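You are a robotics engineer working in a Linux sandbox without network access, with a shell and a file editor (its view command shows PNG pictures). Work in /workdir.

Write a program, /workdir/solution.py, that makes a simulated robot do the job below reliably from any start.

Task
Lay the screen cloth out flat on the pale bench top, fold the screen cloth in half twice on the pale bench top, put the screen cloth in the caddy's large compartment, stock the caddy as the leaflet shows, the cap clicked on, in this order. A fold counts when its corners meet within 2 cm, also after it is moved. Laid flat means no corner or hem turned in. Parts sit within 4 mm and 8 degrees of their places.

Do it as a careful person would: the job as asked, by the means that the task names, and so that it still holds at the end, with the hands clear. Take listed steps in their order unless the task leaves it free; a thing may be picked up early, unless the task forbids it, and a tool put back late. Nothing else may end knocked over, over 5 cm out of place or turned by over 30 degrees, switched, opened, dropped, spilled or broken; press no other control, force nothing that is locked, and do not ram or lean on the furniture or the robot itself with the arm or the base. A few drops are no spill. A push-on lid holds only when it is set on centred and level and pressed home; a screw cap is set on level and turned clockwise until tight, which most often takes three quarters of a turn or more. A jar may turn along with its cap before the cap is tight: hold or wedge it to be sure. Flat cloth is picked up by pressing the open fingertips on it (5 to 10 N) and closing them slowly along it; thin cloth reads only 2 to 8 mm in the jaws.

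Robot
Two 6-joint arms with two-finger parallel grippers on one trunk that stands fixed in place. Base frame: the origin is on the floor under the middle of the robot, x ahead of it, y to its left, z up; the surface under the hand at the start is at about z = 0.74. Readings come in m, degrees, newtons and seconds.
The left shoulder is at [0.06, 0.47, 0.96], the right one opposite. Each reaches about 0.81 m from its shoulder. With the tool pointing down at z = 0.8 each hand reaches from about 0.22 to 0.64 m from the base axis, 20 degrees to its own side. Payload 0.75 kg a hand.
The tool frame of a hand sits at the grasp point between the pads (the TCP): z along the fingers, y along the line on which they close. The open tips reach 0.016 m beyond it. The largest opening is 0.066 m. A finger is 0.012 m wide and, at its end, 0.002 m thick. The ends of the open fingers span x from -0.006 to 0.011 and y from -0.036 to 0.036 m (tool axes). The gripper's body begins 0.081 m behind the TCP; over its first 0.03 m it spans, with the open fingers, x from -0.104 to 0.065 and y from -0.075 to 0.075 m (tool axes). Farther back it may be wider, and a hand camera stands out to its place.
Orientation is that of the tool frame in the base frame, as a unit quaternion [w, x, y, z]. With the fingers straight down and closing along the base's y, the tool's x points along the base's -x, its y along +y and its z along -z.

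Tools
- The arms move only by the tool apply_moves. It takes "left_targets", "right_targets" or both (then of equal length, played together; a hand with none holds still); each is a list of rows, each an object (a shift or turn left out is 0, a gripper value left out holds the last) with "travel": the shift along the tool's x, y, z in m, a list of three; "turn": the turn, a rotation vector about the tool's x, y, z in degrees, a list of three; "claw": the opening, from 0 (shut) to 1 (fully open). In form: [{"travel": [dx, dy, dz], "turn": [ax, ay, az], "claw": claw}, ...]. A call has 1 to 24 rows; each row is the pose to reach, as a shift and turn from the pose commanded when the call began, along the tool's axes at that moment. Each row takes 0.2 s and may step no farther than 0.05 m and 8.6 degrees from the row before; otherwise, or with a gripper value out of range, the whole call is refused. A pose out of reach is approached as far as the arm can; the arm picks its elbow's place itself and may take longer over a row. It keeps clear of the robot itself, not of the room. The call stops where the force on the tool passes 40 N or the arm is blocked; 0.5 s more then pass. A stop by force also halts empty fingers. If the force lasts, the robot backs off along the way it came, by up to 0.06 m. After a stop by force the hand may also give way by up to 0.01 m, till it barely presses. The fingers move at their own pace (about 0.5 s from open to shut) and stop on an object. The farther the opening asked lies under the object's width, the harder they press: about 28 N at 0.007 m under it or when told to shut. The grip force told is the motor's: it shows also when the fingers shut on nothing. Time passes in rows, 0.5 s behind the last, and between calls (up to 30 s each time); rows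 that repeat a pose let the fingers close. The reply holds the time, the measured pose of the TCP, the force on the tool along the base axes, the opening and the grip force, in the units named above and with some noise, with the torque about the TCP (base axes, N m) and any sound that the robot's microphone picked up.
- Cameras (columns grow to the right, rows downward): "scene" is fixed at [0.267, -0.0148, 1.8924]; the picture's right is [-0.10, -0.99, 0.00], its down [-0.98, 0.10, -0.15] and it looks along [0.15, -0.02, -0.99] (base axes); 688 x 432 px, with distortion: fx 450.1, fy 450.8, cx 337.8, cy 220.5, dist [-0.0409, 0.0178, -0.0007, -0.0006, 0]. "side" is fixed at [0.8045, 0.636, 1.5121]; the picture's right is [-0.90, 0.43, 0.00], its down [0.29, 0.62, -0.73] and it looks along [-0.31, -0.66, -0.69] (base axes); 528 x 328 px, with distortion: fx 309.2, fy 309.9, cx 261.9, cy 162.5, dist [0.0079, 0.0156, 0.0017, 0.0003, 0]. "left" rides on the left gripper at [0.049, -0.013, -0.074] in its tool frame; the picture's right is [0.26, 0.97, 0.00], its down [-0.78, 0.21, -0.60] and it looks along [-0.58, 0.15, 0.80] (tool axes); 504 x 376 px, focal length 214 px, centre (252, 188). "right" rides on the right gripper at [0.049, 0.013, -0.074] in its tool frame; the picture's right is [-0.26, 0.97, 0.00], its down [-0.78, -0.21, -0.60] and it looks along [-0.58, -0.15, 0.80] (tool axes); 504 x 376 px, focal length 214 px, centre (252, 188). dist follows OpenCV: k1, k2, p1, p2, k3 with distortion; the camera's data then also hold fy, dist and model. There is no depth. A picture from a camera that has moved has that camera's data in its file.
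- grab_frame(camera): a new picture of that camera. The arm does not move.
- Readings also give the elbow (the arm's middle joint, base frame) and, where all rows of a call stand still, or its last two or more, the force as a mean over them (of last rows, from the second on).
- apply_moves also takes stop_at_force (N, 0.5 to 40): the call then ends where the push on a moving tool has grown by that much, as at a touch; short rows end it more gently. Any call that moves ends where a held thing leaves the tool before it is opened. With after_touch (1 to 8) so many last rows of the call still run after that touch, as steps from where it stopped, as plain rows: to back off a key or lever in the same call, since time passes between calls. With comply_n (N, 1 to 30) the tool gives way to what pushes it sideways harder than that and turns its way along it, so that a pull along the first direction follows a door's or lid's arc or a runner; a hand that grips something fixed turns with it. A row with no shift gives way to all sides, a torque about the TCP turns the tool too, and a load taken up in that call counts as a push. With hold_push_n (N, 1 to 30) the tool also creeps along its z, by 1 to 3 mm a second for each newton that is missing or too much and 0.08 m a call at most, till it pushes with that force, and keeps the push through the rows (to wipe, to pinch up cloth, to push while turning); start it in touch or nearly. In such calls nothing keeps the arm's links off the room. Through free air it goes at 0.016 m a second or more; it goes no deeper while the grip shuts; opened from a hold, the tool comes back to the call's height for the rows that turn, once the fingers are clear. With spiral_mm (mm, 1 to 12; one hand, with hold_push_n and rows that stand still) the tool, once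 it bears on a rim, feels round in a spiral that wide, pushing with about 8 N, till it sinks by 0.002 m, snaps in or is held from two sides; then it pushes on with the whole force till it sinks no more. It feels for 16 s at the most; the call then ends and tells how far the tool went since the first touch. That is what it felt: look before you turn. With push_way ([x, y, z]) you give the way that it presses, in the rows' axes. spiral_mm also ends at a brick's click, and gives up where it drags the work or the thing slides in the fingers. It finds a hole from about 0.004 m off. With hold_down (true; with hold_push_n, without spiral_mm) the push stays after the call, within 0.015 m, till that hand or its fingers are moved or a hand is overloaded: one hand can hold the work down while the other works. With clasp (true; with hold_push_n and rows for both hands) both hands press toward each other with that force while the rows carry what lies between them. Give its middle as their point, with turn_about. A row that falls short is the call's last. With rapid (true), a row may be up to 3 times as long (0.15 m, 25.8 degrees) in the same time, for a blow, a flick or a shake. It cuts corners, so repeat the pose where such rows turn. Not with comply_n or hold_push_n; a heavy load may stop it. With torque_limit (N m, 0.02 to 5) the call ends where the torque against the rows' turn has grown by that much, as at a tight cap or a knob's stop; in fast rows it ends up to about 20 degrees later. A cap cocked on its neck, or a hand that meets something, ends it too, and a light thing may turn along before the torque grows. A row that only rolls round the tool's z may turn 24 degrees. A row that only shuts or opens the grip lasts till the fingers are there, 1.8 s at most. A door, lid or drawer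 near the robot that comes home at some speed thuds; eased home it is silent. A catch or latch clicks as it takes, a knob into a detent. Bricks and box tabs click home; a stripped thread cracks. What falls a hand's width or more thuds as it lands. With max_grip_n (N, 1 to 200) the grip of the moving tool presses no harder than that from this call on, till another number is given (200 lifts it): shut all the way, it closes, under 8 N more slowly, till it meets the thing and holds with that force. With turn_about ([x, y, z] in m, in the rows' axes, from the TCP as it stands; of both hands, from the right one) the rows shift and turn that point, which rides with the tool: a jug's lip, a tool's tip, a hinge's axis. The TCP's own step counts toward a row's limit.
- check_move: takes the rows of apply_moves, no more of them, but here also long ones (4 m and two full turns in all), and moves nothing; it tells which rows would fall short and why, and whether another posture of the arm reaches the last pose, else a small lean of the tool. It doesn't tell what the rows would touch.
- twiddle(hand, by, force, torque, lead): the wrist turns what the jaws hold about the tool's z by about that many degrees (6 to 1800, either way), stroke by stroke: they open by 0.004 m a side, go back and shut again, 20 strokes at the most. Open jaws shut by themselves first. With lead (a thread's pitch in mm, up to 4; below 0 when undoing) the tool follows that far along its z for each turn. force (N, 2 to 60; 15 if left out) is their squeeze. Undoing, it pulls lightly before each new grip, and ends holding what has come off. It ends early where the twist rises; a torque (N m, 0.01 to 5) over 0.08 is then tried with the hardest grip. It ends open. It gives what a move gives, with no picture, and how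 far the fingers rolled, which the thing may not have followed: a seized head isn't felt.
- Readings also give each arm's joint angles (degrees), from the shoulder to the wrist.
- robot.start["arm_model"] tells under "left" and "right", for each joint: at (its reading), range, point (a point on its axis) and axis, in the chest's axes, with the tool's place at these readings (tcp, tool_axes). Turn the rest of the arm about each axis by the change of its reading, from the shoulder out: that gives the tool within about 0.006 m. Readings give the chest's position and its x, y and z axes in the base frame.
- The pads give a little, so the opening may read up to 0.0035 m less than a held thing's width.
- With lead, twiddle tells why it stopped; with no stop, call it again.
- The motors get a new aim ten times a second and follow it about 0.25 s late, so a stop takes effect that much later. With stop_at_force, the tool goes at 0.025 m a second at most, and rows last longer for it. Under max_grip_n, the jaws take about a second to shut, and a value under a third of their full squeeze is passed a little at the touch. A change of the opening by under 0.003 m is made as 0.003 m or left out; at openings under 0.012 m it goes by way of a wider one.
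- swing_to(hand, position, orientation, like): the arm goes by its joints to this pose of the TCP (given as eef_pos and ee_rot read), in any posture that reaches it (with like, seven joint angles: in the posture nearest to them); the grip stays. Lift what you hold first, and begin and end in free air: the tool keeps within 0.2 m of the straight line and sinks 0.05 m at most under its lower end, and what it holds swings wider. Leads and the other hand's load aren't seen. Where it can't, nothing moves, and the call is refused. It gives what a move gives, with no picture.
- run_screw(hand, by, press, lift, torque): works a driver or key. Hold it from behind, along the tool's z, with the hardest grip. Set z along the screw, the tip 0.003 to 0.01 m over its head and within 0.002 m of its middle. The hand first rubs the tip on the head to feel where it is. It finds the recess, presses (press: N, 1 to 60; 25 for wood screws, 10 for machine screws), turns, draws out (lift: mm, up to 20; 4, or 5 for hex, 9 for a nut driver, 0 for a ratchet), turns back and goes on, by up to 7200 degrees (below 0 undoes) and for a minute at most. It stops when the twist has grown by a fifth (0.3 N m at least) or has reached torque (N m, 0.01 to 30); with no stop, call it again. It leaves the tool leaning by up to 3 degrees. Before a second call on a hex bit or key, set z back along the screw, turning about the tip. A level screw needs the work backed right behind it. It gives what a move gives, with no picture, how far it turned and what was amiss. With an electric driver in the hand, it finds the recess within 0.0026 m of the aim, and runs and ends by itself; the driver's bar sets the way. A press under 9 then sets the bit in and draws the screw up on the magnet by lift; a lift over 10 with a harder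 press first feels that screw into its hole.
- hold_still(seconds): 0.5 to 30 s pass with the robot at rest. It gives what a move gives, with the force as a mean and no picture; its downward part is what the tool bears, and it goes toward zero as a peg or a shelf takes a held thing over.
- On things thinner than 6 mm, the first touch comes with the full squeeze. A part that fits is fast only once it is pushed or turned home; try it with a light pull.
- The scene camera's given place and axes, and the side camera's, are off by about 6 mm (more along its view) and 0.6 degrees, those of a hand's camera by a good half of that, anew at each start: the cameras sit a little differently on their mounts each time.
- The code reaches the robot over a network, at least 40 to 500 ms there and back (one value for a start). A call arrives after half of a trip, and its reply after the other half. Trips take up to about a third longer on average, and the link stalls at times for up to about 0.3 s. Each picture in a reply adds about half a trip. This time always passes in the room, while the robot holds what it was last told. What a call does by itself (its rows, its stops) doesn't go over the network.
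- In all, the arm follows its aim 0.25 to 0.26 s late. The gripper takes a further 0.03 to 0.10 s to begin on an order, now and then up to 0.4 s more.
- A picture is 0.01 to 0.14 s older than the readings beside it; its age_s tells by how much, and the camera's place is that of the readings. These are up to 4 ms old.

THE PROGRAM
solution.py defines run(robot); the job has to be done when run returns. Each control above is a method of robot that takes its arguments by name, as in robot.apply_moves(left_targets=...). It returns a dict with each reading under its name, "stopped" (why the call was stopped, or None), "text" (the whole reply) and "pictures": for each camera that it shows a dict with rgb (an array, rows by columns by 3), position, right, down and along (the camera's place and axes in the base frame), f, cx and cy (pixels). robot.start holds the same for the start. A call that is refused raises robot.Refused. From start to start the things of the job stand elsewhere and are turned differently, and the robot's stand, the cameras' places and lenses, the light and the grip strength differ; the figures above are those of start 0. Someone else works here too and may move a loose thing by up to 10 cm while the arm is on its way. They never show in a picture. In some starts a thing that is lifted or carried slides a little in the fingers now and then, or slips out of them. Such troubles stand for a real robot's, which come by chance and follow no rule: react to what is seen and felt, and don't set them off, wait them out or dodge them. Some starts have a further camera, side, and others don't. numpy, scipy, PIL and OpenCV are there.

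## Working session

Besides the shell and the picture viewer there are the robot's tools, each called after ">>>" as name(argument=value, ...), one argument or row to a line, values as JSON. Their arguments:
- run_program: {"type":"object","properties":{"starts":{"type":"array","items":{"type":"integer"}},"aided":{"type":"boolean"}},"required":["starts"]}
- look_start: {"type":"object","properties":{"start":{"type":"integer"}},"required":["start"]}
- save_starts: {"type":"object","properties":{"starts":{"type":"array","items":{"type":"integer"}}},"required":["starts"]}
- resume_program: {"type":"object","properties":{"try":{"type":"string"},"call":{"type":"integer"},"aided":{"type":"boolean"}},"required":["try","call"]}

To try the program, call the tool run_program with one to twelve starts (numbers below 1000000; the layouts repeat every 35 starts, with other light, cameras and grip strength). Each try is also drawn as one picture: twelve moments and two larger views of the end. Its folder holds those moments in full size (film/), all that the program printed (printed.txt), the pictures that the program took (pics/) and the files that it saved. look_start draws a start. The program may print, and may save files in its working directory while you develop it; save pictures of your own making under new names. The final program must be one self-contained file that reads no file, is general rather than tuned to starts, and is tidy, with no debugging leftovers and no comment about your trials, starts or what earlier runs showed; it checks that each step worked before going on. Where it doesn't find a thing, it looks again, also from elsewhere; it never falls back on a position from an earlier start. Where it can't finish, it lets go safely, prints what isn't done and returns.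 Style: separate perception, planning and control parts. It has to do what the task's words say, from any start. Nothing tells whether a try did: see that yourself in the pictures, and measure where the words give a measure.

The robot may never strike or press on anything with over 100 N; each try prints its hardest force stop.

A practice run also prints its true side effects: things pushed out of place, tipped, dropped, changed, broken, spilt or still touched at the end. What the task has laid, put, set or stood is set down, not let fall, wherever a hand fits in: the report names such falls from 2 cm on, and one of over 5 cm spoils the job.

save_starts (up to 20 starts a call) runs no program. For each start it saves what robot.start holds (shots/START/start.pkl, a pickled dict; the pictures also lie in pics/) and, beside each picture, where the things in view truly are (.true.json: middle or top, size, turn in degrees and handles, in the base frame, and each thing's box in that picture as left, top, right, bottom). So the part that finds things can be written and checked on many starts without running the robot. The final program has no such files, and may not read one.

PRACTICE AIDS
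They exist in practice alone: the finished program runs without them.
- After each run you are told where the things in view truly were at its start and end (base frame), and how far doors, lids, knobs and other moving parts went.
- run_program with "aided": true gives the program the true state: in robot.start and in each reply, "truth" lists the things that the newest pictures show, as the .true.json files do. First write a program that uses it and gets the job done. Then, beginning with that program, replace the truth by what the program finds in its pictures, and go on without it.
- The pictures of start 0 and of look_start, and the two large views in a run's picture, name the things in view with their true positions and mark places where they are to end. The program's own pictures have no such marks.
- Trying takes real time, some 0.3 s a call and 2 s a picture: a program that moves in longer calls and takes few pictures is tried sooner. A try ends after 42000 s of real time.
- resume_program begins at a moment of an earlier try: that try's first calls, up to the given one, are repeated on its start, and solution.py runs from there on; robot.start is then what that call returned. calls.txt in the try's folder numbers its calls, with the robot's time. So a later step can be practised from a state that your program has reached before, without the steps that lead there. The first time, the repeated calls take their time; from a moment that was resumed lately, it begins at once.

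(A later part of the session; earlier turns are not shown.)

```bash
cd /workdir/runs; cat > ../dev/lg.sh <<'E'
#!/bin/bash
# usage: lg.sh run 'starts' pattern [width]
for s in $2; do echo == $s; sed -E 's/array//g; s/np.float64//g; s/\.0([],) ])/\1/g' /workdir/runs/$1_start$s/log.txt | grep -E "$3" | cut -c1-${4:-200}; done
E
chmod +x ../dev/lg.sh; ../dev/lg.sh 033 '2 8 13 19' 'take|socket|above|sunk|seated|spiral|MISH|NOTE|TROUB|press|Error' 170
```

```text
== 2
[60 t145] take screen cleaner left 12 330 300 seen ([502.4, 251.2, 740], 0, 0.84) TRUE([498, 252] foot 740 tilt 0)
[78 t177] take screen cleaner right 0 60 15 seen ([347.3, -62.9, 740], 0, 0.82) TRUE([344, -65] foot 740 tilt 0)
[88 t194] socket [-7.3, -1.1] shine 0.50 share 1 [605.9, -358.1]
[93 t202] above [1, 0.2, 0.7] TRUE([605, -359] foot 776 tilt 0)
[94 t204] sunk [-0.4, 0.1, -0.6] [-4.8 -0.9 -0.4] TRUE([603, -359] foot 763 tilt 1)
[95 t206] seated [0.9, 0.5, 2.8] [1.  0.1 4.3] TRUE([604, -359] foot 744 tilt 0)
[100 t217] take pump cap right 38 30 30 seen ([312.6, 137, 744], 0, 0.91) TRUE([311, 137] foot 744 tilt 0)
[115 t244] above [0.3, 0.3, 0.1] TRUE([606, -357] foot 848 tilt 0)
[116 t246] sunk [4.1, 1.4, 11.1] [-2.2 -0.8 12.4] TRUE([609, -355] foot 846 tilt 5)
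[118 t247] NOTE apply_moves stopped in row 10 (right hand): it sank and bears again, or is held from two sides; the commanded pose is now the measured one STOPPED stopped
[118 t261] spiral [9.4, -0.6, 99.8] TRUE([613, -358] foot 838 tilt 20)
[118 t261] MISHAP the pump cap does not go in
[132 t281] take pump cap right 12 15 15 seen ([626.8, -243.9, 740], 0, 0.73) TRUE([623, -245] foot 740 tilt 0)
[147 t302] above [1.1, -1, -0.6] TRUE([601, -360] foot 850 tilt 0)
[148 t305] sunk [0.6, -1.5, 1.9] [1.3 0.9 2.6] TRUE([601, -360] foot 839 tilt 4)
[149 t305] NOTE apply_moves heard: snap STOPPED None {'heard': 'snap'}
[149 t307] pressed [9.1, 1.3, 86.1] [ 0.22  0.69 14.24] TRUE([608, -358] foot 836 tilt 3)
[156 t320] take dusting brush right 45 75 75 seen ([329.4, 199.6, 744], 0, 0.68) TRUE([326, 201] foot 744 tilt 0)
[167 t342] socket [3.2, 0.6] shine 0.26 share 0.7555555555555555 [607.8, -405.5]
[172 t349] above [0.2, -0.5, -0.5] TRUE([605, -404] foot 768 tilt 7)
[173 t351] sunk [-0.4, -1.6, 2.6] [-4.   0.3  4.1] TRUE([605, -405] foot 760 tilt 7)
[174 t353] seated [0.8, -1.3, 8.5] [-15.3   2.8  12.6] TRUE([605, -405] foot 743 tilt 7)
[181 t368] take swab tube left 12 330 300 seen ([340, 293.9, 744], 0, 0.79) TRUE([336, 294] foot 744 tilt 0)
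[201 t403] take swab tube right 0 60 75 seen ([350.2, -67.6, 740], 0, 0.73) TRUE([346, -69] foot 740 tilt 0)
[212 t421] socket [16.5, -8] shine 0.22 share 0.6 [623.2, -456.5]
[217 t427] above [-0.7, 0.6, -1] TRUE([620, -457] foot 774 tilt 1)
[218 t429] sunk [-1.4, 0.2, -0.9] [0.6 0.1 1. ] TRUE([620, -457] foot 762 tilt 1)
[219 t431] seated [-0.3, -0.1, 4.2] [1.5 0.3 6.7] TRUE([621, -457] foot 744 tilt 1)
[224 t442] take air bulb right 12 75 45 seen ([335.6, 47.9, 740], 0, 0.91) TRUE([331, 47] foot 740 tilt 0)
[235 t462] socket [0.1, 0.6] shine 0.36 share 0.7333333333333333 [621.9, -512.8]
[240 t468] above [0.6, -0.2, 0.1] TRUE([621, -512] foot 764 tilt 1)
[241 t470] sunk [4.3, 0.5, 11.6] [-2.1  0.  15.1] TRUE([625, -511] foot 764 tilt 4)
[243 t472] NOTE apply_moves stopped in row 10 (right hand): it sank and bears again, or is held from two sides; the commanded pose is now the measured one STOPPED stopped
[243 t478] spiral [7.5, 2.7, 3.4] TRUE([630, -509] foot 740 tilt 14)
[244 t478] seated [-0.1, -0.2, 4.7] [-11.9   1.3   1.7] TRUE([630, -509] foot 741 tilt 13)
== 8
[60 t149] take screen cleaner left 12 300 300 seen ([453, 192.4, 740], 0, 0.77) TRUE([449, 195] foot 740 tilt 0)
[79 t183] take screen cleaner right 0 60 0 seen ([298.1, -76.9, 740], 0, 0.8) TRUE([296, -77] foot 740 tilt 0)
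[89 t201] socket [-4.2, -4.2] shine 0.43 share 0.8888888888888888 [554.7, -410.6]
[94 t209] above [-1.7, 13.9, -0.3] TRUE([553, -395] foot 774 tilt 7)
[95 t212] sunk [-2.4, 10.7, -3] [ 2.5 -2.3  2.3] TRUE([552, -398] foot 759 tilt 7)
[96 t214] seated [-0.5, 5, 1.2] [-3.3 -3.4  8.4] TRUE([554, -404] foot 744 tilt 2)
[102 t225] take pump cap right 12 0 0 seen ([276.1, 23.6, 744], 0, 0.96) TRUE([275, 24] foot 744 tilt 0)
[121 t259] above [-0, 0, 0.7] TRUE([558, -405] foot 848 tilt 1)
[122 t262] sunk [4.2, 0.5, 11.3] [-1.8 -1.6 16. ] TRUE([561, -404] foot 846 tilt 6)
[124 t281] spiral [11.6, 3.9, 96.5] TRUE([568, -401] foot 837 tilt 18)
[125 t284] pressed [17, 2.9, 89.3] [-12.7   -3.35  17.58] TRUE([567, -402] foot 836 tilt 8)
[131 t294] take dusting brush right 38 60 75 seen ([283.9, 135, 744], 0, 0.76) TRUE([281, 136] foot 744 tilt 0)
[140 t315] socket [2.5, 5.3] shine 0.22 share 0.6444444444444445 [557, -453.3]
[145 t322] above [0.5, -0.1, 0.3] TRUE([555, -455] foot 764 tilt 21)
[146 t324] sunk [1.7, 6.7, 5.6] [1.  0.5 7.5] TRUE([555, -449] foot 760 tilt 29)
[148 t326] NOTE apply_moves stopped in row 10 (right hand): it sank and bears again, or is held from two sides; the commanded pose is now the measured one STOPPED stopped
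[148 t334] spiral [-4.2, 8, -11.7] TRUE([551, -456] foot 743 tilt 53)
[149 t336] seated [1.5, 5.2, 7.5] [ 2.  -0.1 -3.9] TRUE([554, -450] foot 752 tilt 36)
[156 t351] take swab tube left 12 330 300 seen ([310.4, 278.9, 740], 0, 0.66) TRUE([308, 280] foot 740 tilt 0)
[175 t385] take swab tube right 0 60 285 seen ([299, -78.2, 740], 0, 0.73) TRUE([297, -77] foot 740 tilt 0)
[183 t402] socket [0.9, -1.2] shine 0.50 share 1 [557.6, -497.5]
[185 t405] above [0.4, 0.1, 0.1] TRUE([558, -498] foot 778 tilt 0)
[186 t408] sunk [0.4, 2.2, 0.4] [1.  0.2 1.8] TRUE([558, -496] foot 766 tilt 0)
[187 t410] seated [0.1, 2, 0.9] [1.9 0.3 4.2] TRUE([557, -496] foot 744 tilt 0)
[193 t422] take air bulb right 12 60 45 seen ([379.4, 15.2, 740], 0, 0.95) TRUE([377, 16] foot 740 tilt 0)
[201 t440] socket [1.7, 0.1] shine 0.29 share 0.6888888888888889 [559, -554.4]
[206 t446] above [1.6, -1.1, 0.7] TRUE([559, -555] foot 767 tilt 0)
[207 t448] sunk [-0.2, 1, -0.3] [ 1.  -0.6  1.5] TRUE([557, -553] foot 754 tilt 0)
[208 t450] seated [0.7, 1, 2.9] [0.2 0.7 6.7] TRUE([557, -553] foot 744 tilt 0)
== 13
[60 t135] take screen cleaner left 12 315 300 seen ([311.9, 170.7, 744], 0, 0.87) TRUE([316, 169] foot 744 tilt 0)
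[81 t167] take screen cleaner right 0 60 0 seen ([300.7, -89.6, 740], 0, 0.83) TRUE([302, -93] foot 740 tilt 0)
[89 t180] socket [-1.9, -2.4] shine 0.49 share 1 [603.6, -404]
[94 t186] above [-0.5, 1.5, 0.1] TRUE([604, -408] foot 779 tilt 1)
[95 t188] sunk [-3.4, 0.6, -1.8] [-7.  -1.   0.8] TRUE([601, -409] foot 765 tilt 2)
[96 t190] seated [-1.1, 0.8, 0.1] [0.7 0.8 3.4] TRUE([603, -409] foot 744 tilt 1)
[102 t205] take pump cap left 12 330 300 seen ([545.6, 156, 740], 0, 0.8) TRUE([551, 151] foot 740 tilt 0)
[123 t237] take pump cap right 0 60 0 seen ([300.4, -87.5, 740], 0, 0.82) TRUE([302, -91] foot 740 tilt 0)
[140 t260] above [0.5, 0.2, 3.1] TRUE([604, -408] foot 854 tilt 1)
[141 t262] sunk [-1.4, -0.5, 3.1] [1.5 0.8 1.8] TRUE([602, -409] foot 842 tilt 1)
[142 t265] pressed [4, -0.8, 91.5] [ 0.26  0.4  16.02] TRUE([607, -409] foot 837 tilt 2)
[149 t275] take dusting brush right 38 75 75 seen ([322.1, 113.5, 744], 0, 0.71) TRUE([326, 107] foot 744 tilt 0)
[159 t293] socket [1.7, 1.7] shine 0.20 share 0.8 [605.8, -450.4]
[164 t298] above [0, 0.6, 0.1] TRUE([605, -456] foot 779 tilt 1)
[165 t300] sunk [0.7, 1.2, -0] [-2.6  0.8  1.3] TRUE([606, -455] foot 767 tilt 4)
[166 t302] seated [0.9, 0.7, 3.4] [-4.3 -0.6  5. ] TRUE([606, -456] foot 747 tilt 4)
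[172 t316] take swab tube left 12 330 300 seen ([409.3, 222.7, 740], 0, 0.8) TRUE([415, 219] foot 740 tilt 0)
[193 t347] take swab tube right 0 60 285 seen ([300.3, -91.4, 740], 0, 0.8) TRUE([302, -95] foot 740 tilt 0)
[204 t366] socket [-3.3, -2] shine 0.50 share 1 [602.8, -495.3]
[209 t371] above [0.3, -0.8, 0.7] TRUE([602, -501] foot 777 tilt 1)
[210 t373] sunk [0.6, -1.1, 0] [ 0.9 -0.7  1.8] TRUE([603, -501] foot 764 tilt 1)
[211 t375] seated [1, -0.9, 2.8] [2.6 0.1 6.4] TRUE([603, -501] foot 744 tilt 1)
[217 t386] take air bulb right 30 45 45 seen ([549.6, -45, 740], 0, 0.94) TRUE([552, -50] foot 740 tilt 0)
[228 t404] socket [1.9, 2.2] shine 0.43 share 1 [605.2, -550.1]
[233 t410] above [1.3, 0.8, -0.5] TRUE([606, -554] foot 766 tilt 1)
[234 t412] sunk [4.1, 0.3, 11.4] [-4.3  0.3 13. ] TRUE([608, -554] foot 765 tilt 2)
[236 t414] NOTE apply_moves stopped in row 10 (right hand): it sank and bears again, or is held from two sides; the commanded pose is now the measured one STOPPED stopped
[236 t420] spiral [8.8, -10.4, 18.2] TRUE([610, -566] foot 766 tilt 1)
[236 t420] MISHAP the air bulb does not go in
[251 t440] take air bulb right 12 330 45 seen ([419.1, -642.7, 740], 0, 0.9) TRUE([417, -646] foot 740 tilt 0)
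[261 t455] socket [-0.4, -0.7] shine 0.43 share 1 [604.8, -550.9]
[266 t461] above [-0.2, 1.1, 0.3] TRUE([604, -554] foot 768 tilt 1)
[267 t463] sunk [1.4, 0.1, 9.5] [-3.7  0.  13.1] TRUE([605, -555] foot 765 tilt 1)
[269 t464] NOTE apply_moves stopped in row 10 (right hand): it sank and bears again, or is held from two sides; the commanded pose is now the measured one STOPPED stopped
[269 t478] spiral [7.3, -8.7, 15.9] TRUE([610, -564] foot 765 tilt 0)
[270 t479] seated [4.9, -2, 17.1] [-5.3  0.2 10.2] TRUE([614, -565] foot 766 tilt 0)
== 19
[61 t130] take screen cleaner left 12 330 300 seen ([344.4, 315.3, 740], 0, 0.92) TRUE([344, 313] foot 740 tilt 0)
[76 t155] take screen cleaner right 0 60 0 seen ([343.3, -71.2, 740], 0, 0.88) TRUE([342, -74] foot 740 tilt 0)
[85 t169] socket [-0.5, -3.2] shine 0.42 share 0.8666666666666667 [605.1, -406.1]
[90 t175] above [0.1, -0.1, -0.4] TRUE([604, -409] foot 778 tilt 0)
[91 t176] sunk [-0.1, -0.5, 1.3] [1.6 0.7 2. ] TRUE([604, -409] foot 767 tilt 0)
[92 t178] seated [0.2, -0.4, 0.9] [ 0.9 -0.5  4.4] TRUE([604, -409] foot 744 tilt 0)
[97 t186] take pump cap right 38 45 345 seen ([517.4, 30.1, 740], 0, 0.79) TRUE([517, 28] foot 740 tilt 0)
[113 t208] above [-0.3, 0.1, -0.9] TRUE([604, -409] foot 850 tilt 0)
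[114 t209] sunk [-1.5, 0.5, -0.8] [ 1.4 -0.2  2.7] TRUE([603, -409] foot 838 tilt 0)
[115 t212] pressed [5.7, -1.1, 83.5] [-4.11 -0.26 14.43] TRUE([607, -409] foot 837 tilt 2)
[123 t225] take dusting brush right 38 105 75 seen ([330.2, 138.1, 744], 0, 0.47) TRUE([330, 135] foot 744 tilt 0)
[134 t242] socket [1.6, -0.2] shine 0.22 share 0.7777777777777778 [607.1, -454.3]
[139 t248] above [1, 0.5, 0.8] TRUE([606, -456] foot 779 tilt 2)
[140 t249] sunk [3.1, 0.9, 9.5] [-2.5  0.  10. ] TRUE([608, -456] foot 776 tilt 1)
[142 t250] NOTE apply_moves stopped in row 10 (right hand): it sank and bears again, or is held from two sides; the commanded pose is now the measured one STOPPED stopped
[142 t265] spiral [5.8, -15.8, 24.9] TRUE([607, -476] foot 774 tilt 21)
[143 t267] seated [6.6, -1.1, 13.8] [ 1.8 -0.6  2.3] TRUE([613, -477] foot 761 tilt 21)
[152 t289] take swab tube left 12 90 300 seen ([478.7, 139.1, 740], 0, 0.61) TRUE([478, 137] foot 740 tilt 0)
[174 t324] take swab tube right 0 60 285 seen ([341.4, -71.9, 740], 0, 0.82) TRUE([340, -74] foot 740 tilt 0)
[182 t338] socket [-3.1, -0.1] shine 0.50 share 1 [604.3, -497.4]
[185 t341] above [-0.3, 0.3, -0] TRUE([602, -501] foot 778 tilt 0)
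[186 t342] sunk [-0.3, 0.3, -0.1] [ 2.3 -1.   2.2] TRUE([602, -501] foot 766 tilt 1)
[187 t344] seated [-0.2, 0.4, 0.3] [ 1.5 -0.3  2.3] TRUE([603, -501] foot 744 tilt 1)
[195 t361] take air bulb left 12 330 300 seen ([485.6, 199.3, 740], 0, 0.94) TRUE([485, 197] foot 740 tilt 0)
[210 t386] take air bulb right 22 60 45 seen ([343.1, -70.3, 740], 0, 0.89) TRUE([341, -73] foot 740 tilt 0)
[218 t400] socket [0.9, 1.2] shine 0.43 share 1 [605.6, -553.2]
[222 t404] above [-0.3, -0.2, 0] TRUE([602, -557] foot 766 tilt 0)
[223 t406] sunk [-0.1, 1.1, -0.1] [1.7 0.1 1.1] TRUE([602, -556] foot 754 tilt 0)
[224 t407] seated [0.4, 0.7, 2.5] [-0.9 -0.5  5.6] TRUE([603, -556] foot 744 tilt 0)
```

```bash
cd /workdir/dev; cat > kd.py <<'E'
import glob,pickle,sys
from util import *
from lib import *
def unpack(d):
    v=View(dict(rgb=d['rgb'].astype(np.float32),position=d['place'],right=d['axes'][:,0],down=d['axes'][:,1],along=d['axes'][:,2],f=d['focal'][0],fy=d['focal'][1],cx=d['centre'][0]+.5,cy=d['centre'][1]+.5,dist=d['dist'])); v.hidden=d['hidden']; return v
PN={p.name:p for p in PARTS}
def kept(pat):
    out=[]
    for f in sorted(glob.glob('/workdir/runs/'+pat)):
        d=pickle.load(open(f,'rb')); d['view']=unpack(d['view']); d['f']=f.split('runs/')[1][:-4].replace('_start','s'); out.append(d)
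    return out
def im8(v): return np.ascontiguousarray(np.clip(v.rgb,0,255).astype(np.uint8))
def dots(im,px,c=(255,0,255),k=1):
    for p in px: cv2.circle(im,(int((p[0]+.5)*k*16-8),int((p[1]+.5)*k*16-8)),10,c,-1,cv2.LINE_AA,4)
E
cat > a1.py <<'E'
from kd import *
D=kept('033_start13/*above.pkl')[:5]+kept('033_start19/*above.pkl')[1:3]+kept('033_start13/*caddy.pkl')[:2]
sheet([im8(d['view']) for d in D],3,'a',[d['f'] for d in D])
print({k:(v.get('size'),v.get('foot_top_z')) for k,v in D[0]['truth'].items()})
E
python3 a1.py
```

```text
{'screen cloth': (None, None), 'pale bench top': ([1.24, 0.79], None), "caddy's large compartment": ([0.202, 0.2], None), 'screen cleaner': ([0.036, 0.036, 0.118], [0.779, 0.898]), 'dusting brush': ([0.024, 0.024, 0.112], [0.744, 0.856]), 'swab tube': ([0.027, 0.027, 0.09], [0.74, 0.83]), 'air bulb': ([0.05, 0.05, 0.122], [0.74, 0.862]), 'pump cap': ([0.027, 0.027, 0.031], [0.74, 0.771]), 'supplies tray': ([0.25, 0.08, 0.018], [0.74, 0.758]), 'caddy leaflet': ([0.42, 0.193, 0.265], [0.74, 1.005]), 'cleaning caddy': ([0.212, 0.28, 0.036], [0.74, 0.776]), 'grey barrel plug': ([0.01, 0.01, 0.036], [0.74, 0.75]), 'red banana plug': ([0.01, 0.01, 0.043], [0.74, 0.75]), 'yellow banana plug': ([0.01, 0.01, 0.043], [0.74, 0.75]), 'grey test lead': (None, None), 'black banana plug': ([0.01, 0.01, 0.043], [0.74, 0.75]), 'red test lead': (None, None), 'yellow test lead': (None, None), 'blue banana plug': ([0.01, 0.01, 0.043], [0.74, 0.75])}
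```

View /workdir/view/a.png

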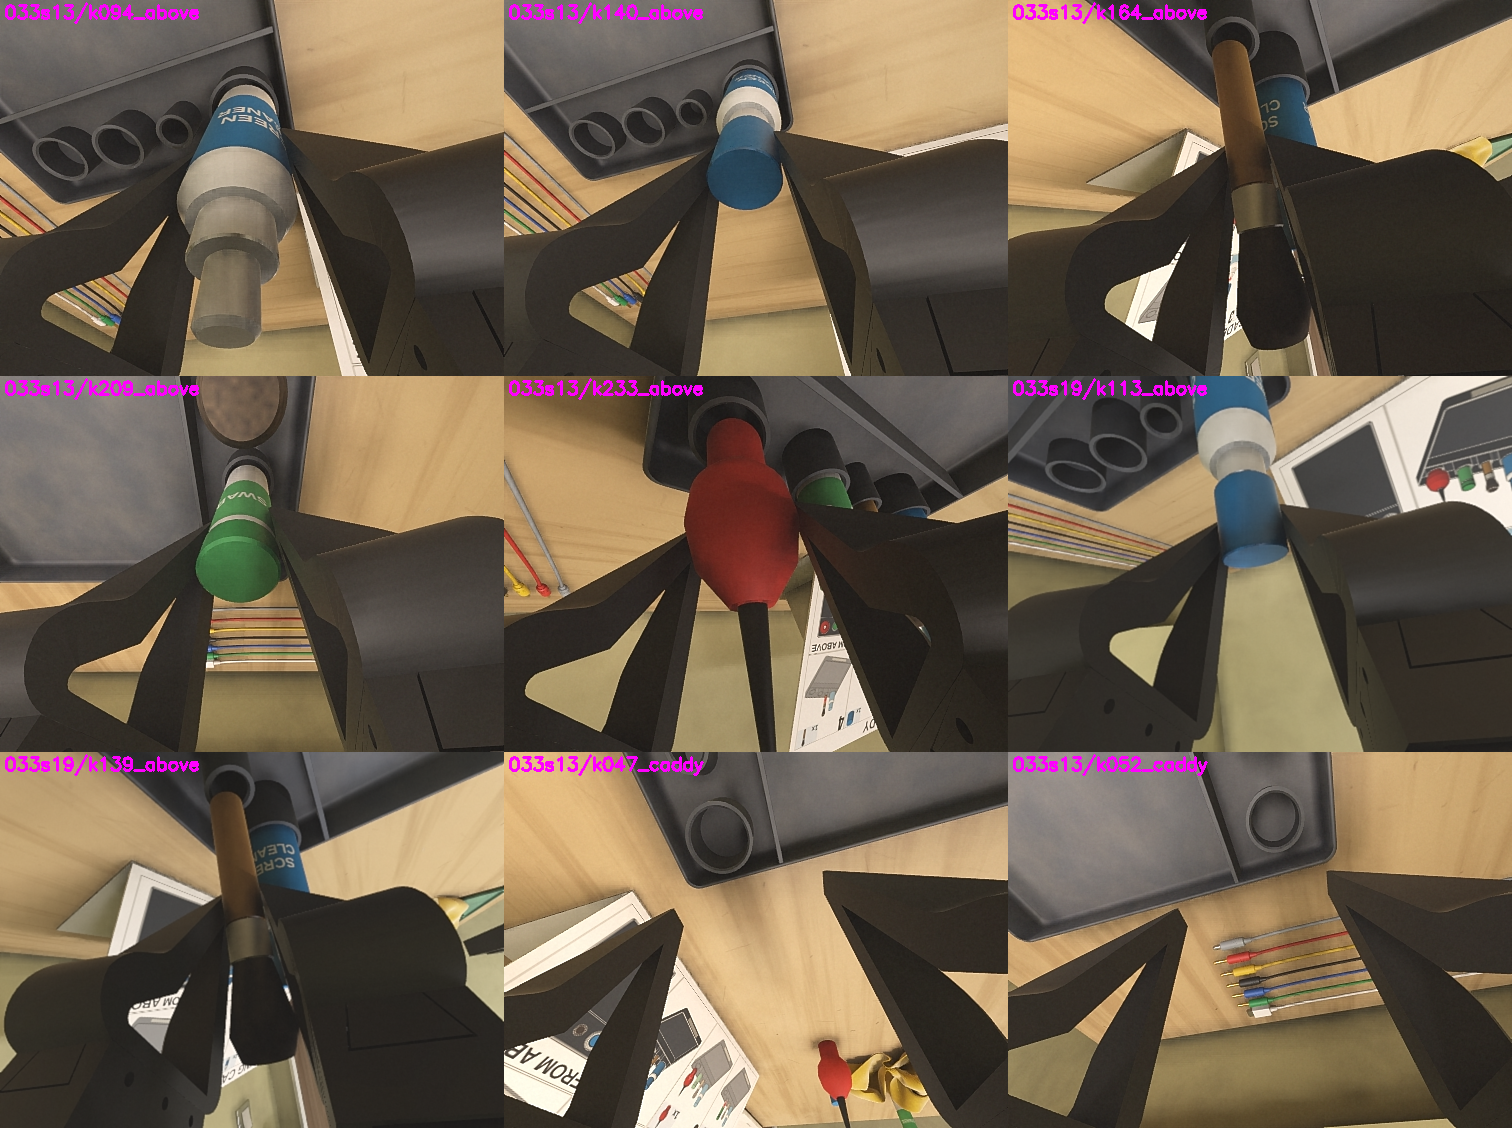

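```bash
cd /workdir/dev; grep -n "^def sample" -A8 ../src/*.py; cat > eg.py <<'E'
from kd import *
def edges_of(sighting, eye):
    part, axis = sighting.part, sighting.axis
    level = (eye - sighting.foot) @ axis
    towards = eye - sighting.at(level)
    spoke = lambda angle: np.multiply.outer(np.cos(angle), unit(towards)) + np.multiply.outer(np.sin(angle), np.cross(axis, unit(towards)))
    points, ways = [], []
    for (low, near), (high, far) in part.profile.reshape(-1, 2, 2):
        slope, heights = (far - near) / (high - low), np.arange(low + 0.001, high, 0.002)
        grazing = (near + slope * (level - low)) / length(towards)
        for angle in (np.arccos(grazing), -np.arccos(grazing)) if abs(grazing) < 1 else ():
            points.append(sighting.at(heights) + np.outer(near + slope * (heights - low), spoke(angle)))
            ways.append(np.tile(axis + slope * spoke(angle), (len(heights), 1)))
    for height, radius in part.rings:
        angles = np.arange(0, 2 * np.pi, 0.0015 / radius)
        points.append(sighting.at(height) + radius * spoke(angles))
        ways.append(spoke(angles + np.pi / 2))
    points, ways = np.vstack(points), np.vstack(ways)
    ray = points[:, None] + unit(eye - points)[:, None] * np.geomspace(0.001, 0.1, 14)[:, None] - sighting.foot
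    heights = ray @ axis
    behind = (length(ray - heights[..., None] * axis) < np.interp(heights, *part.profile.T, left=0, right=0) - 0.0002).any(1)
    return points[~behind], ways[~behind]
def rings(part):
    b=part.bands; out=[b[0][:2],b[-1][2:4]]
    for p,q in zip(b,b[1:]):
        if abs(p[3]-q[1])>0.9: out+=[p[2:4],q[:2]]
        elif p[4]!=q[4]: out.append(q[:2])
    return np.array(out)/1000
Part.rings=property(rings)
def contrast(view, points, ways, scale):
    key=('logs',scale)
    if key not in view.cache: view.cache[key]=log_colours(view.rgb,0.7*scale)*np.float32([1.5,1.5,1]); view.cache['open']=(~view.hidden).astype(np.float32)
    pixels=view.project(points); step=scale*normals_of(pixels,view.project(points+0.0005*ways))
    a,b=sample(view.cache[key],np.array([pixels+step,pixels-step]))
    return length(a-b), view.inside(pixels,2)*sample(view.cache['open'],pixels)
def escore(view,s,scale,E=None):
    P,W=E or edges_of(s,view.pose.place); c,v=contrast(view,P,W,scale)
    return (v*(c/(c+0.15))).sum()/max(v.sum(),1)
def overlay(d,s,k=2,crop=(130,0,380,376)):
    v=d['view']; im=np.clip(255*(v.rgb/255)**0.6,0,255).astype(np.uint8); im=cv2.resize(im,None,fx=k,fy=k,interpolation=cv2.INTER_CUBIC)
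    P,W=edges_of(s,v.pose.place); px=v.project(P); ok=sample((~v.hidden).astype(np.float32),px)>.5
    dots(im,px[ok],(255,0,255),k); dots(im,px[~ok],(0,255,255),k)
    return np.ascontiguousarray(im[crop[1]*k:crop[3]*k,crop[0]*k:crop[2]*k])
E
cat > a2.py <<'E'
from eg import *
D=kept('033_start13/*grip.pkl'); ims=[];L=[]
for i in (0,3,4,5,7):
    d=D[i]; g=Sighting(PN[d['part']],*d['guess'])
    mv=lambda x: Sighting(g.part,g.foot+x,g.axis)
    x=np.zeros(3)
    for sc in (2.5,1): x=climb(lambda x: escore(d['view'],mv(x),sc),x,[.001]*3)
    ims.append(overlay(d,mv(x),2,(160,0,340,376))); L.append(d['f']); print(d['part'],mm(x) if 0 else (x*1000).round(1),escore(d['view'],mv(x),1))
sheet(ims,5,'a',L)
E
python3 a2.py
```

```text
../src/10_geometry.py:269:def sample(image, pixels):
../src/10_geometry.py-270-    """Interpolated values of a one-channel image at (column, row) positions; 0 outside."""
../src/10_geometry.py-271-    pixels = np.asarray(pixels, float)
../src/10_geometry.py-272-    flat = pixels.reshape(-1, 2)
../src/10_geometry.py-273-    values = map_coordinates(image.astype(np.float32, copy=False), [flat[:, 1], flat[:, 0]], order=1)
../src/10_geometry.py-274-    return values.reshape(pixels.shape[:-1])
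../src/10_geometry.py-275-
../src/10_geometry.py-276-
../src/10_geometry.py-277-def remap(image, pixels):Traceback (most recent call last):
  File "/workdir/dev/a2.py", line 7, in <module>
    for sc in (2.5,1): x=climb(lambda x: escore(d['view'],mv(x),sc),x,[.001]*3)
                         ~~~~~^^^^^^^^^^^^^^^^^^^^^^^^^^^^^^^^^^^^^^^^^^^^^^^^^
  File "/workdir/dev/lib.py", line 741, in climb
    start = start + steps * minimize(lambda x: -score(start + steps * x), simplex[0], method="Nelder-Mead",
                            ~~~~~~~~^^^^^^^^^^^^^^^^^^^^^^^^^^^^^^^^^^^^^^^^^^^^^^^^^^^^^^^^^^^^^^^^^^^^^^^
                                     options={"initial_simplex": simplex, "xatol": 0.04, "fatol": np.inf}).x
                                     ^^^^^^^^^^^^^^^^^^^^^^^^^^^^^^^^^^^^^^^^^^^^^^^^^^^^^^^^^^^^^^^^^^^^^
    res = _minimize_neldermead(fun, x0, args, callback, bounds=bounds,
                               **options)
    fsim[k] = func(sim[k])
              ~~~~^^^^^^^^
    fx = function(np.copy(x), *(wrapper_args + args))
  File "/workdir/dev/lib.py", line 741, in <lambda>
    start = start + steps * minimize(lambda x: -score(start + steps * x), simplex[0], method="Nelder-Mead",
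                                                ~~~~~^^^^^^^^^^^^^^^^^^^
  File "/workdir/dev/a2.py", line 7, in <lambda>
    for sc in (2.5,1): x=climb(lambda x: escore(d['view'],mv(x),sc),x,[.001]*3)
                                         ~~~~~~^^^^^^^^^^^^^^^^^^^^
  File "/workdir/dev/eg.py", line 37, in escore
    P,W=E or edges_of(s,view.pose.place); c,v=contrast(view,P,W,scale)
                                              ~~~~~~~~^^^^^^^^^^^^^^^^
  File "/workdir/dev/eg.py", line 34, in contrast
    a,b=sample(view.cache[key],np.array([pixels+step,pixels-step]))
        ~~~~~~^^^^^^^^^^^^^^^^^^^^^^^^^^^^^^^^^^^^^^^^^^^^^^^^^^^^^
  File "/workdir/dev/lib.py", line 296, in sample
    values = map_coordinates(image.astype(np.float32, copy=False), [flat[:, 1], flat[:, 0]], order=1)
    raise RuntimeError('invalid shape for coordinate array')
RuntimeError: invalid shape for coordinate array
```

View /workdir/view/a.png

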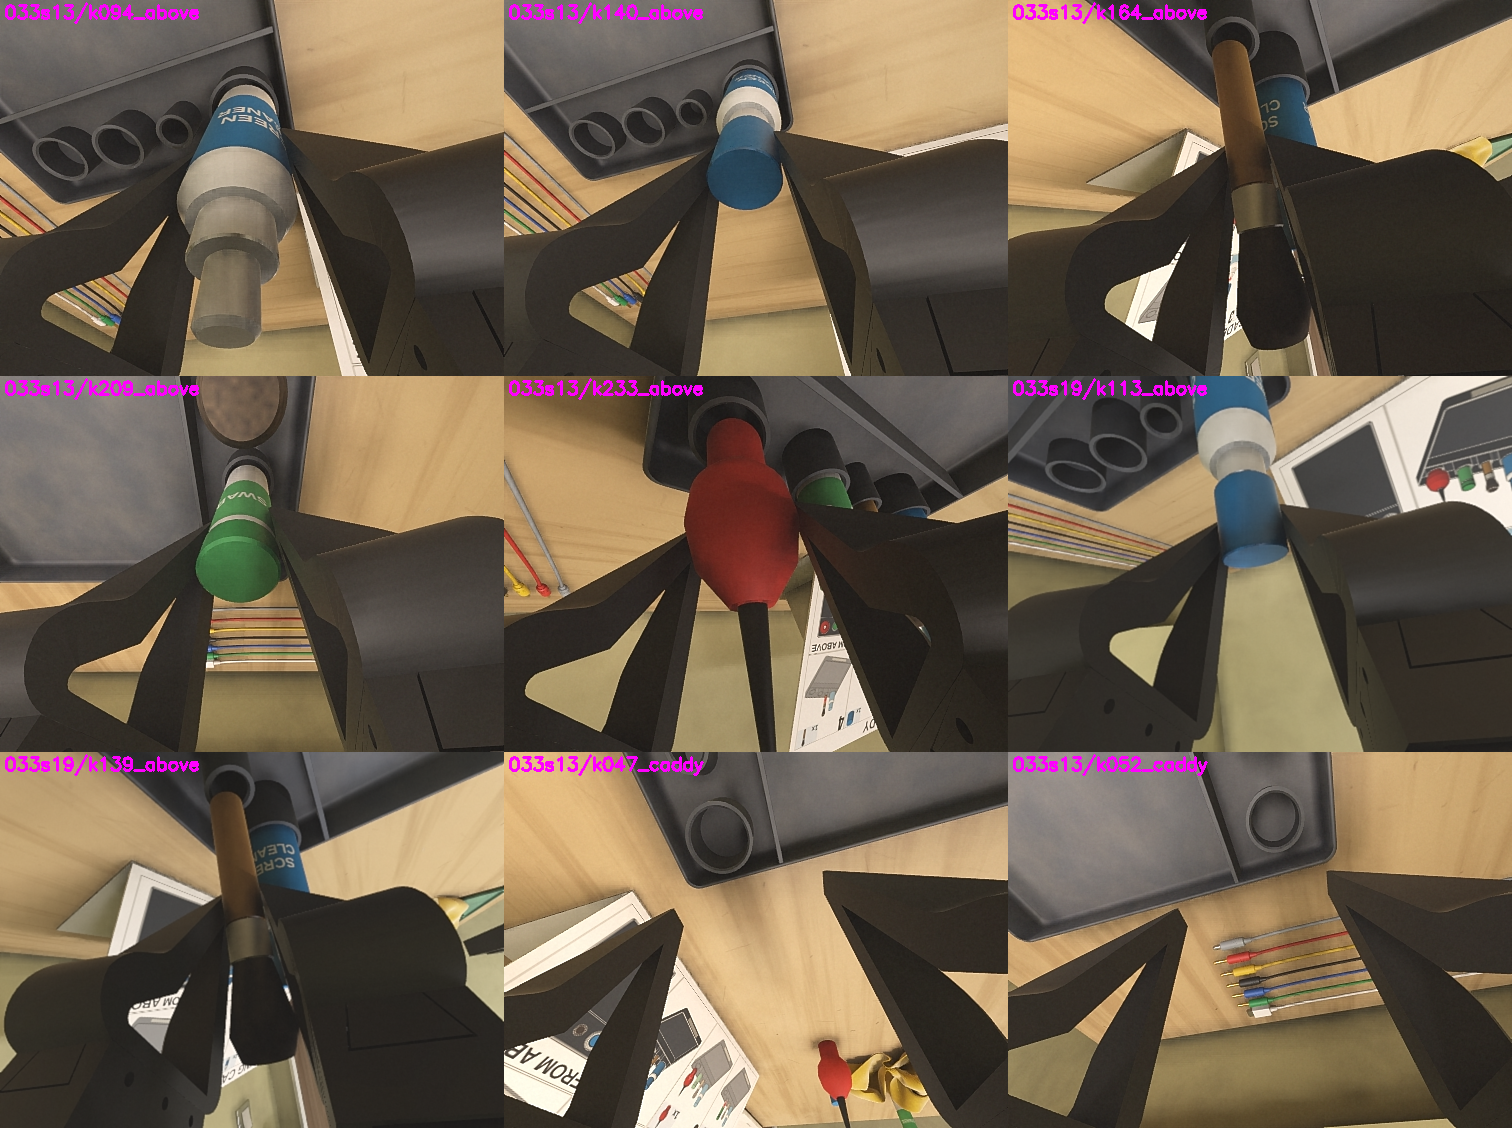

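```bash
cd /workdir/dev; sed -n 277,280p ../src/10_geometry.py; sed -i 's/a,b=sample(view.cache/a,b=remap(view.cache/' eg.py; python3 a2.py
```

```text
def remap(image, pixels):
    return cv2.remap(image.astype(np.float32, copy=False), pixels, None, cv2.INTER_LINEAR)Traceback (most recent call last):
  File "/workdir/dev/a2.py", line 7, in <module>
    for sc in (2.5,1): x=climb(lambda x: escore(d['view'],mv(x),sc),x,[.001]*3)
                         ~~~~~^^^^^^^^^^^^^^^^^^^^^^^^^^^^^^^^^^^^^^^^^^^^^^^^^
  File "/workdir/dev/lib.py", line 741, in climb
    start = start + steps * minimize(lambda x: -score(start + steps * x), simplex[0], method="Nelder-Mead",
                            ~~~~~~~~^^^^^^^^^^^^^^^^^^^^^^^^^^^^^^^^^^^^^^^^^^^^^^^^^^^^^^^^^^^^^^^^^^^^^^^
                                     options={"initial_simplex": simplex, "xatol": 0.04, "fatol": np.inf}).x
                                     ^^^^^^^^^^^^^^^^^^^^^^^^^^^^^^^^^^^^^^^^^^^^^^^^^^^^^^^^^^^^^^^^^^^^^
    res = _minimize_neldermead(fun, x0, args, callback, bounds=bounds,
                               **options)
    fsim[k] = func(sim[k])
              ~~~~^^^^^^^^
    fx = function(np.copy(x), *(wrapper_args + args))
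  File "/workdir/dev/lib.py", line 741, in <lambda>
    start = start + steps * minimize(lambda x: -score(start + steps * x), simplex[0], method="Nelder-Mead",
                                                ~~~~~^^^^^^^^^^^^^^^^^^^
  File "/workdir/dev/a2.py", line 7, in <lambda>
    for sc in (2.5,1): x=climb(lambda x: escore(d['view'],mv(x),sc),x,[.001]*3)
                                         ~~~~~~^^^^^^^^^^^^^^^^^^^^
  File "/workdir/dev/eg.py", line 37, in escore
    P,W=E or edges_of(s,view.pose.place); c,v=contrast(view,P,W,scale)
                                              ~~~~~~~~^^^^^^^^^^^^^^^^
  File "/workdir/dev/eg.py", line 34, in contrast
    a,b=remap(view.cache[key],np.array([pixels+step,pixels-step]))
        ~~~~~^^^^^^^^^^^^^^^^^^^^^^^^^^^^^^^^^^^^^^^^^^^^^^^^^^^^^
  File "/workdir/dev/lib.py", line 301, in remap
    return cv2.remap(image.astype(np.float32, copy=False), pixels, None, cv2.INTER_LINEAR)
           ~~~~~~~~~^^^^^^^^^^^^^^^^^^^^^^^^^^^^^^^^^^^^^^^^^^^^^^^^^^^^^^^^^^^^^^^^^^^^^^
cv2.error: OpenCV(4.12.0) /io/opencv/modules/imgproc/src/imgwarp.cpp:1821: error: (-215:Assertion failed) ((map1.type() == CV_32FC2 || map1.type() == CV_16SC2) && map2.empty()) || (map1.type() == CV_32FC1 && map2.type() == CV_32FC1) in function 'remap'
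```

View /workdir/view/a.png

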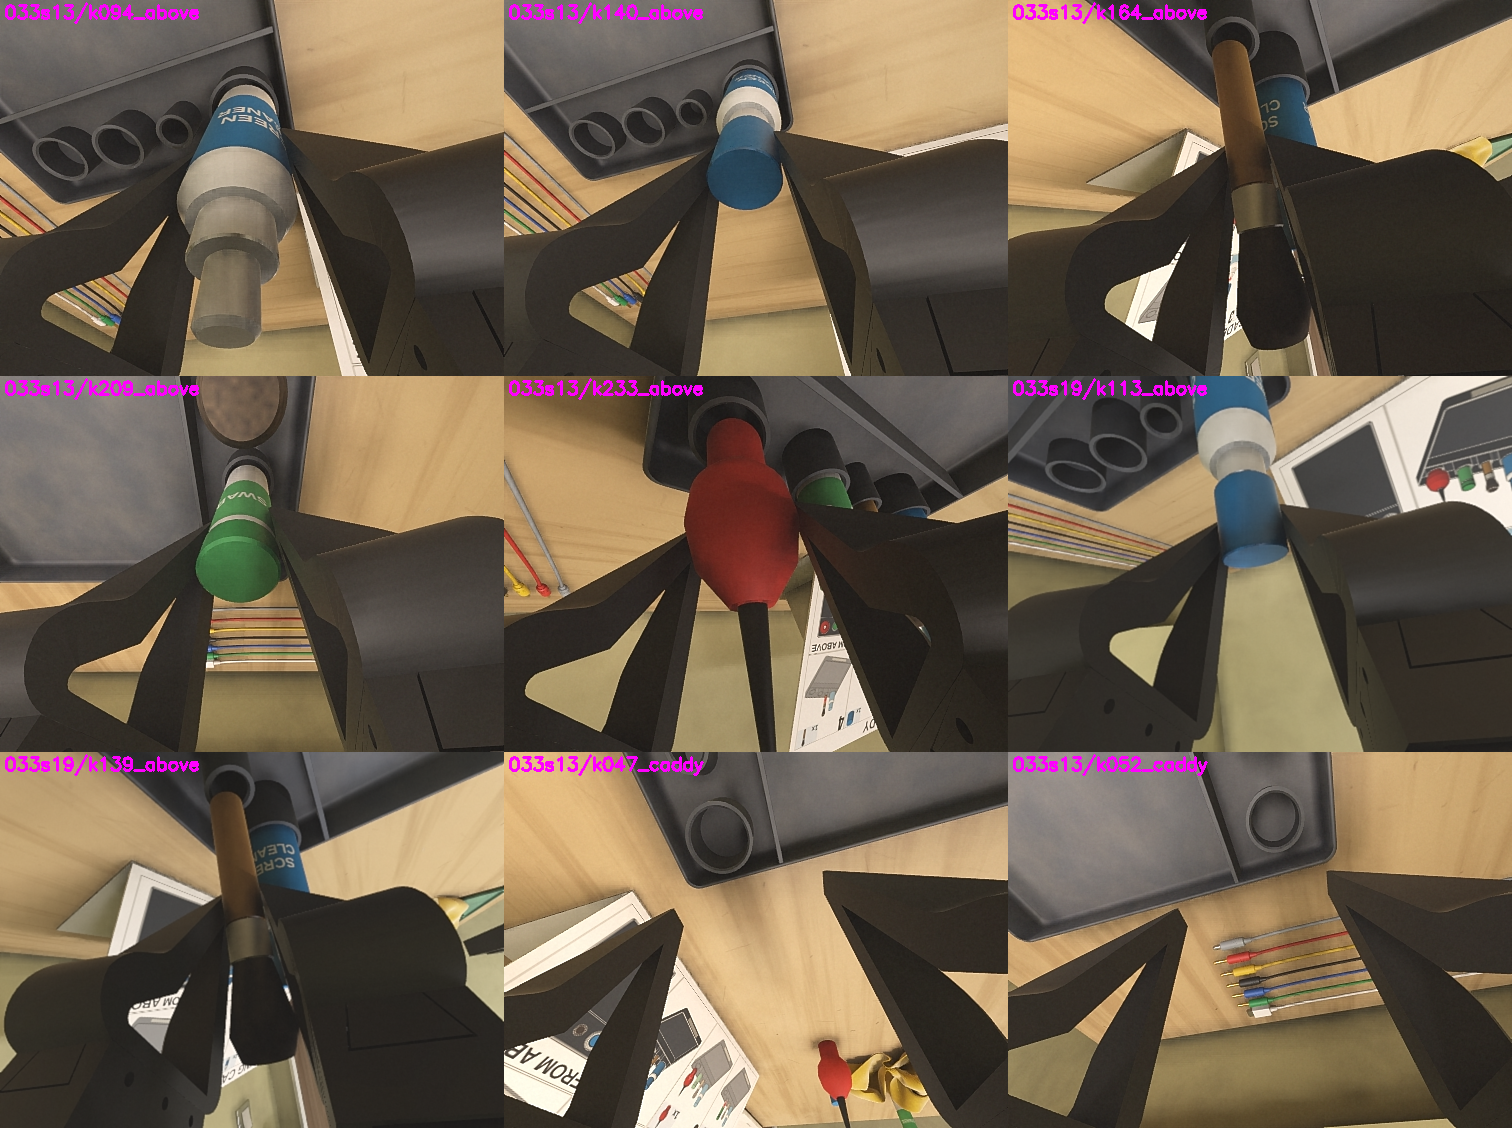

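```bash
cd /workdir/dev; sed -i 's/np.array(\[pixels+step,pixels-step\])/np.float32([pixels+step,pixels-step])/' eg.py; python3 a2.py 2>&1 | tail -6
```

```text
screen cleaner [-0.3  0.6 -0.5] 0.5066057
pump cap [-0.4 -1.1  2.5] 0.71817183
dusting brush [-0.5 -1.8  3. ] 0.52163196
swab tube [ 1.2  0.1 -0.9] 0.60064346
air bulb [ 2.1  0.9 -0.5] 0.66277784
```

View /workdir/view/a.png

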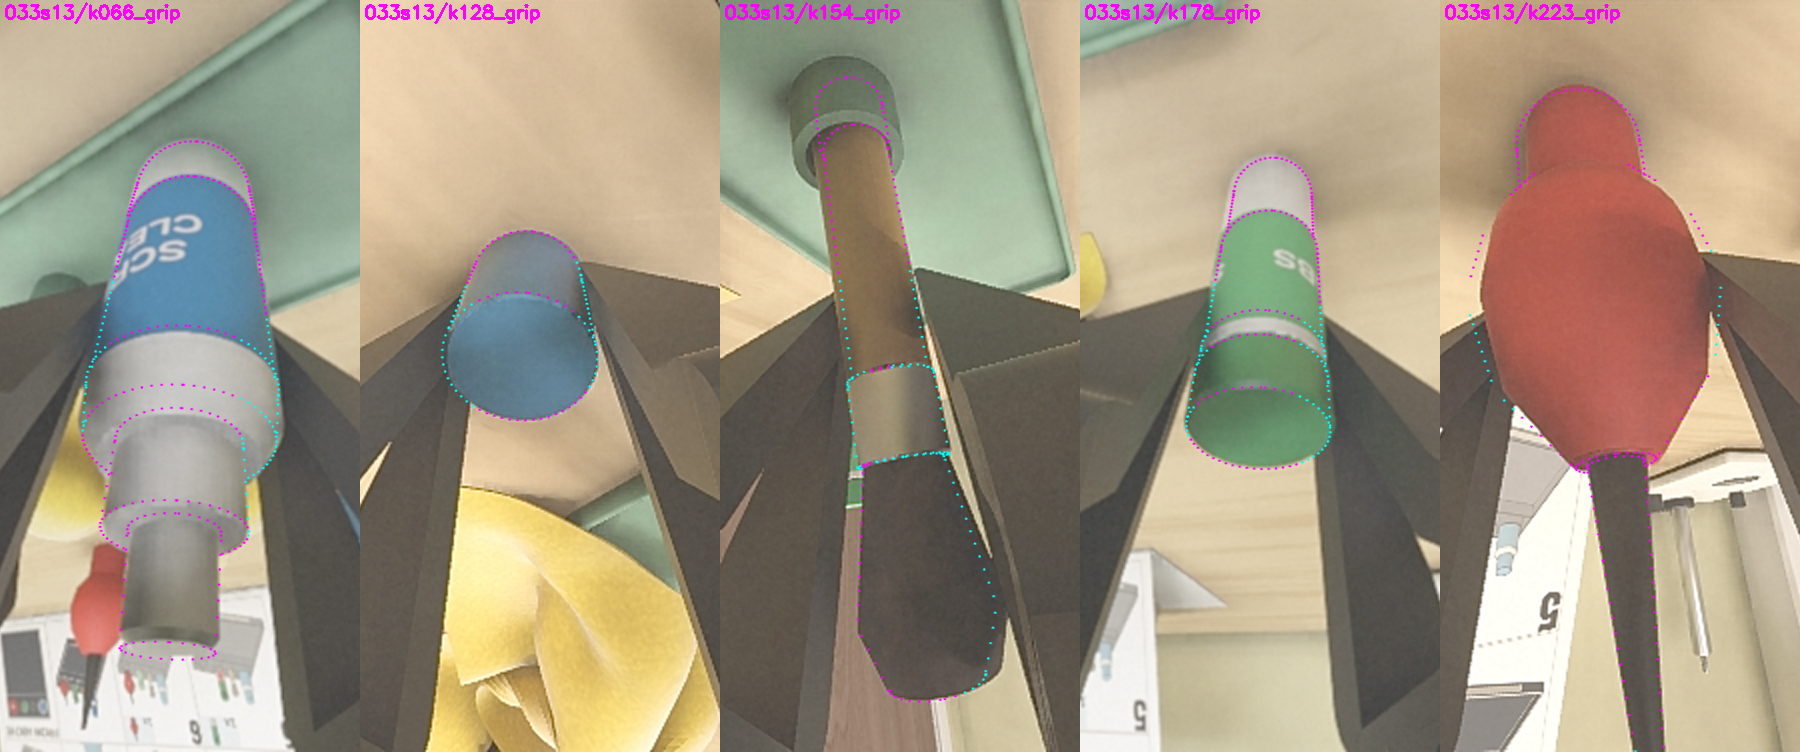

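```bash
cd /workdir/dev; cat > a3.py <<'E'
from eg import *
from multiprocessing import Pool
M={'screen cleaner':(lambda p:((0,p[0],p[1],18,None),(p[1],18,p[2],18,'blue'),(p[2],18,p[3],18,'white'),(p[3],18,p[4],p[5],'white'),(p[4],p[6],p[7],p[6],'white'),(p[7],p[8],118,p[9],'white')),[17.5,22,77,86,89,14,11,103,7,6.5]),
 'pump cap':(lambda p:((0,p[0],31,p[1],'blue'),),[13,13]),
 'dusting brush':(lambda p:((0,p[0],12,p[1],None),(12,p[1],p[2],p[3],'orange'),(p[2],p[4],p[5],p[4],None),(p[5],p[6],p[7],p[8],'dark'),(p[7],p[8],112,p[9],'dark')),[7.5,7.5,64,7.5,8,79,7.5,103,11.5,8]),
 'swab tube':(lambda p:((0,p[0],p[1],p[2],'white'),(p[1],p[3],p[4],p[3],'green'),(p[4],p[2],p[5],p[2],None),(p[5],p[6],90,p[7],'green')),[12.5,33,12.5,12.8,72,78,13.5,13.3]),
 'air bulb':(lambda p:((0,p[0],p[1],p[2],'red'),(p[1],p[2],33,22.5,'red'),(33,22.5,46,25,'red'),(46,25,62,20.5,'red'),(62,20.5,p[3],p[4],'red'),(p[3],p[5],122,p[6],'dark')),[15,20,15,78,7,5,1.5])}
def job(name):
    D=[d for s in (13,19,27,31) for t in ('held','above') for d in kept('033_start%d/*%s.pkl'%(s,t)) if d['part']==name]
    for d in D: d['view'].hidden=d['view'].hidden&False; d['x']=np.zeros(5)
    mk,p=M[name]; p=np.array(p,float)
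    def at(d,part,x):
        foot,axis=d['guess']; c=foot+axis*part.grip_height; T=turn_matrix(np.radians([x[3],x[4],0]))
        return Sighting(part,c+x[:3]+T@(foot-c),T@axis)
    st=np.array([.001,.001,.001,1,1])
    for it in range(4):
        part=replace(PN[name],bands=mk(p))
        for d in D:
            for sc in ((2.5,1) if it==0 else (1,)): d['x']=climb(lambda x: escore(d['view'],at(d,part,x),sc)-0.0006*((x/st)**2).sum(),d['x'],st*(1 if it==0 else .5))
        tot=lambda p: np.mean([escore(d['view'],at(d,replace(part,bands=mk(p)),d['x']),1) for d in D])
        for k in list(range(len(p)))*2:
            e=np.eye(len(p))[k]; ds=np.array([-1.5,-.8,-.4,-.15,0,.15,.4,.8,1.5]); p=p+e*ds[np.argmax([tot(p+e*q) for q in ds])]
    return name,len(D),p.round(1).tolist(),round(float(tot(p)),3),(np.mean([d['x'] for d in D],0)/st).round(1),(np.std([d['x'] for d in D],0)/st).round(1)
with Pool(5) as P:
    for r in P.map(job,list(M)): print(r)
E
nproc; time python3 a3.py 2>&1 | tail
```

```text
2
/workdir/dev/eg.py:15: RuntimeWarning: divide by zero encountered in scalar divide
  angles = np.arange(0, 2 * np.pi, 0.0015 / radius)
('screen cleaner', 18, [17.6, 23.1, 76.6, 85.7, 90.6, 14.2, 11.2, 103.2, 6.6, 6.5], 0.638, array([ 1. , -0.2,  0.3,  0.2,  1.2]), array([0.5, 0.6, 0.9, 0.6, 0.6]))
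('pump cap', 16, [13.0, 13.0], 0.727, array([-0.6,  0.2,  0.6,  0.2,  0.6]), array([0.6, 1. , 1.1, 0.5, 0.6]))
('dusting brush', 12, [8.0, 8.3, 64.3, 8.0, 8.3, 79.2, 7.5, 104.1, 11.9, 8.6], 0.712, array([ 0.2, -1.1,  0.7,  0.6, -0.1]), array([0.3, 1. , 1.1, 0.8, 1. ]))
('swab tube', 22, [13.0, 34.2, 13.0, 13.1, 73.9, 78.7, 13.4, 13.4], 0.716, array([ 0.5,  0. , -1.1, -0.1, -0.2]), array([0.9, 1.1, 1.7, 0.5, 0.4]))
('air bulb', 18, [14.8, 18.4, 15.0, 78.0, 7.5, 5.4, 1.8], 0.676, array([ 2.2,  0.9, -1.4, -0.5,  1.6]), array([0.9, 1.3, 1.2, 0.7, 0.7]))
real	1m44.080s
user	3m9.238s
sys	0m0.567s
```

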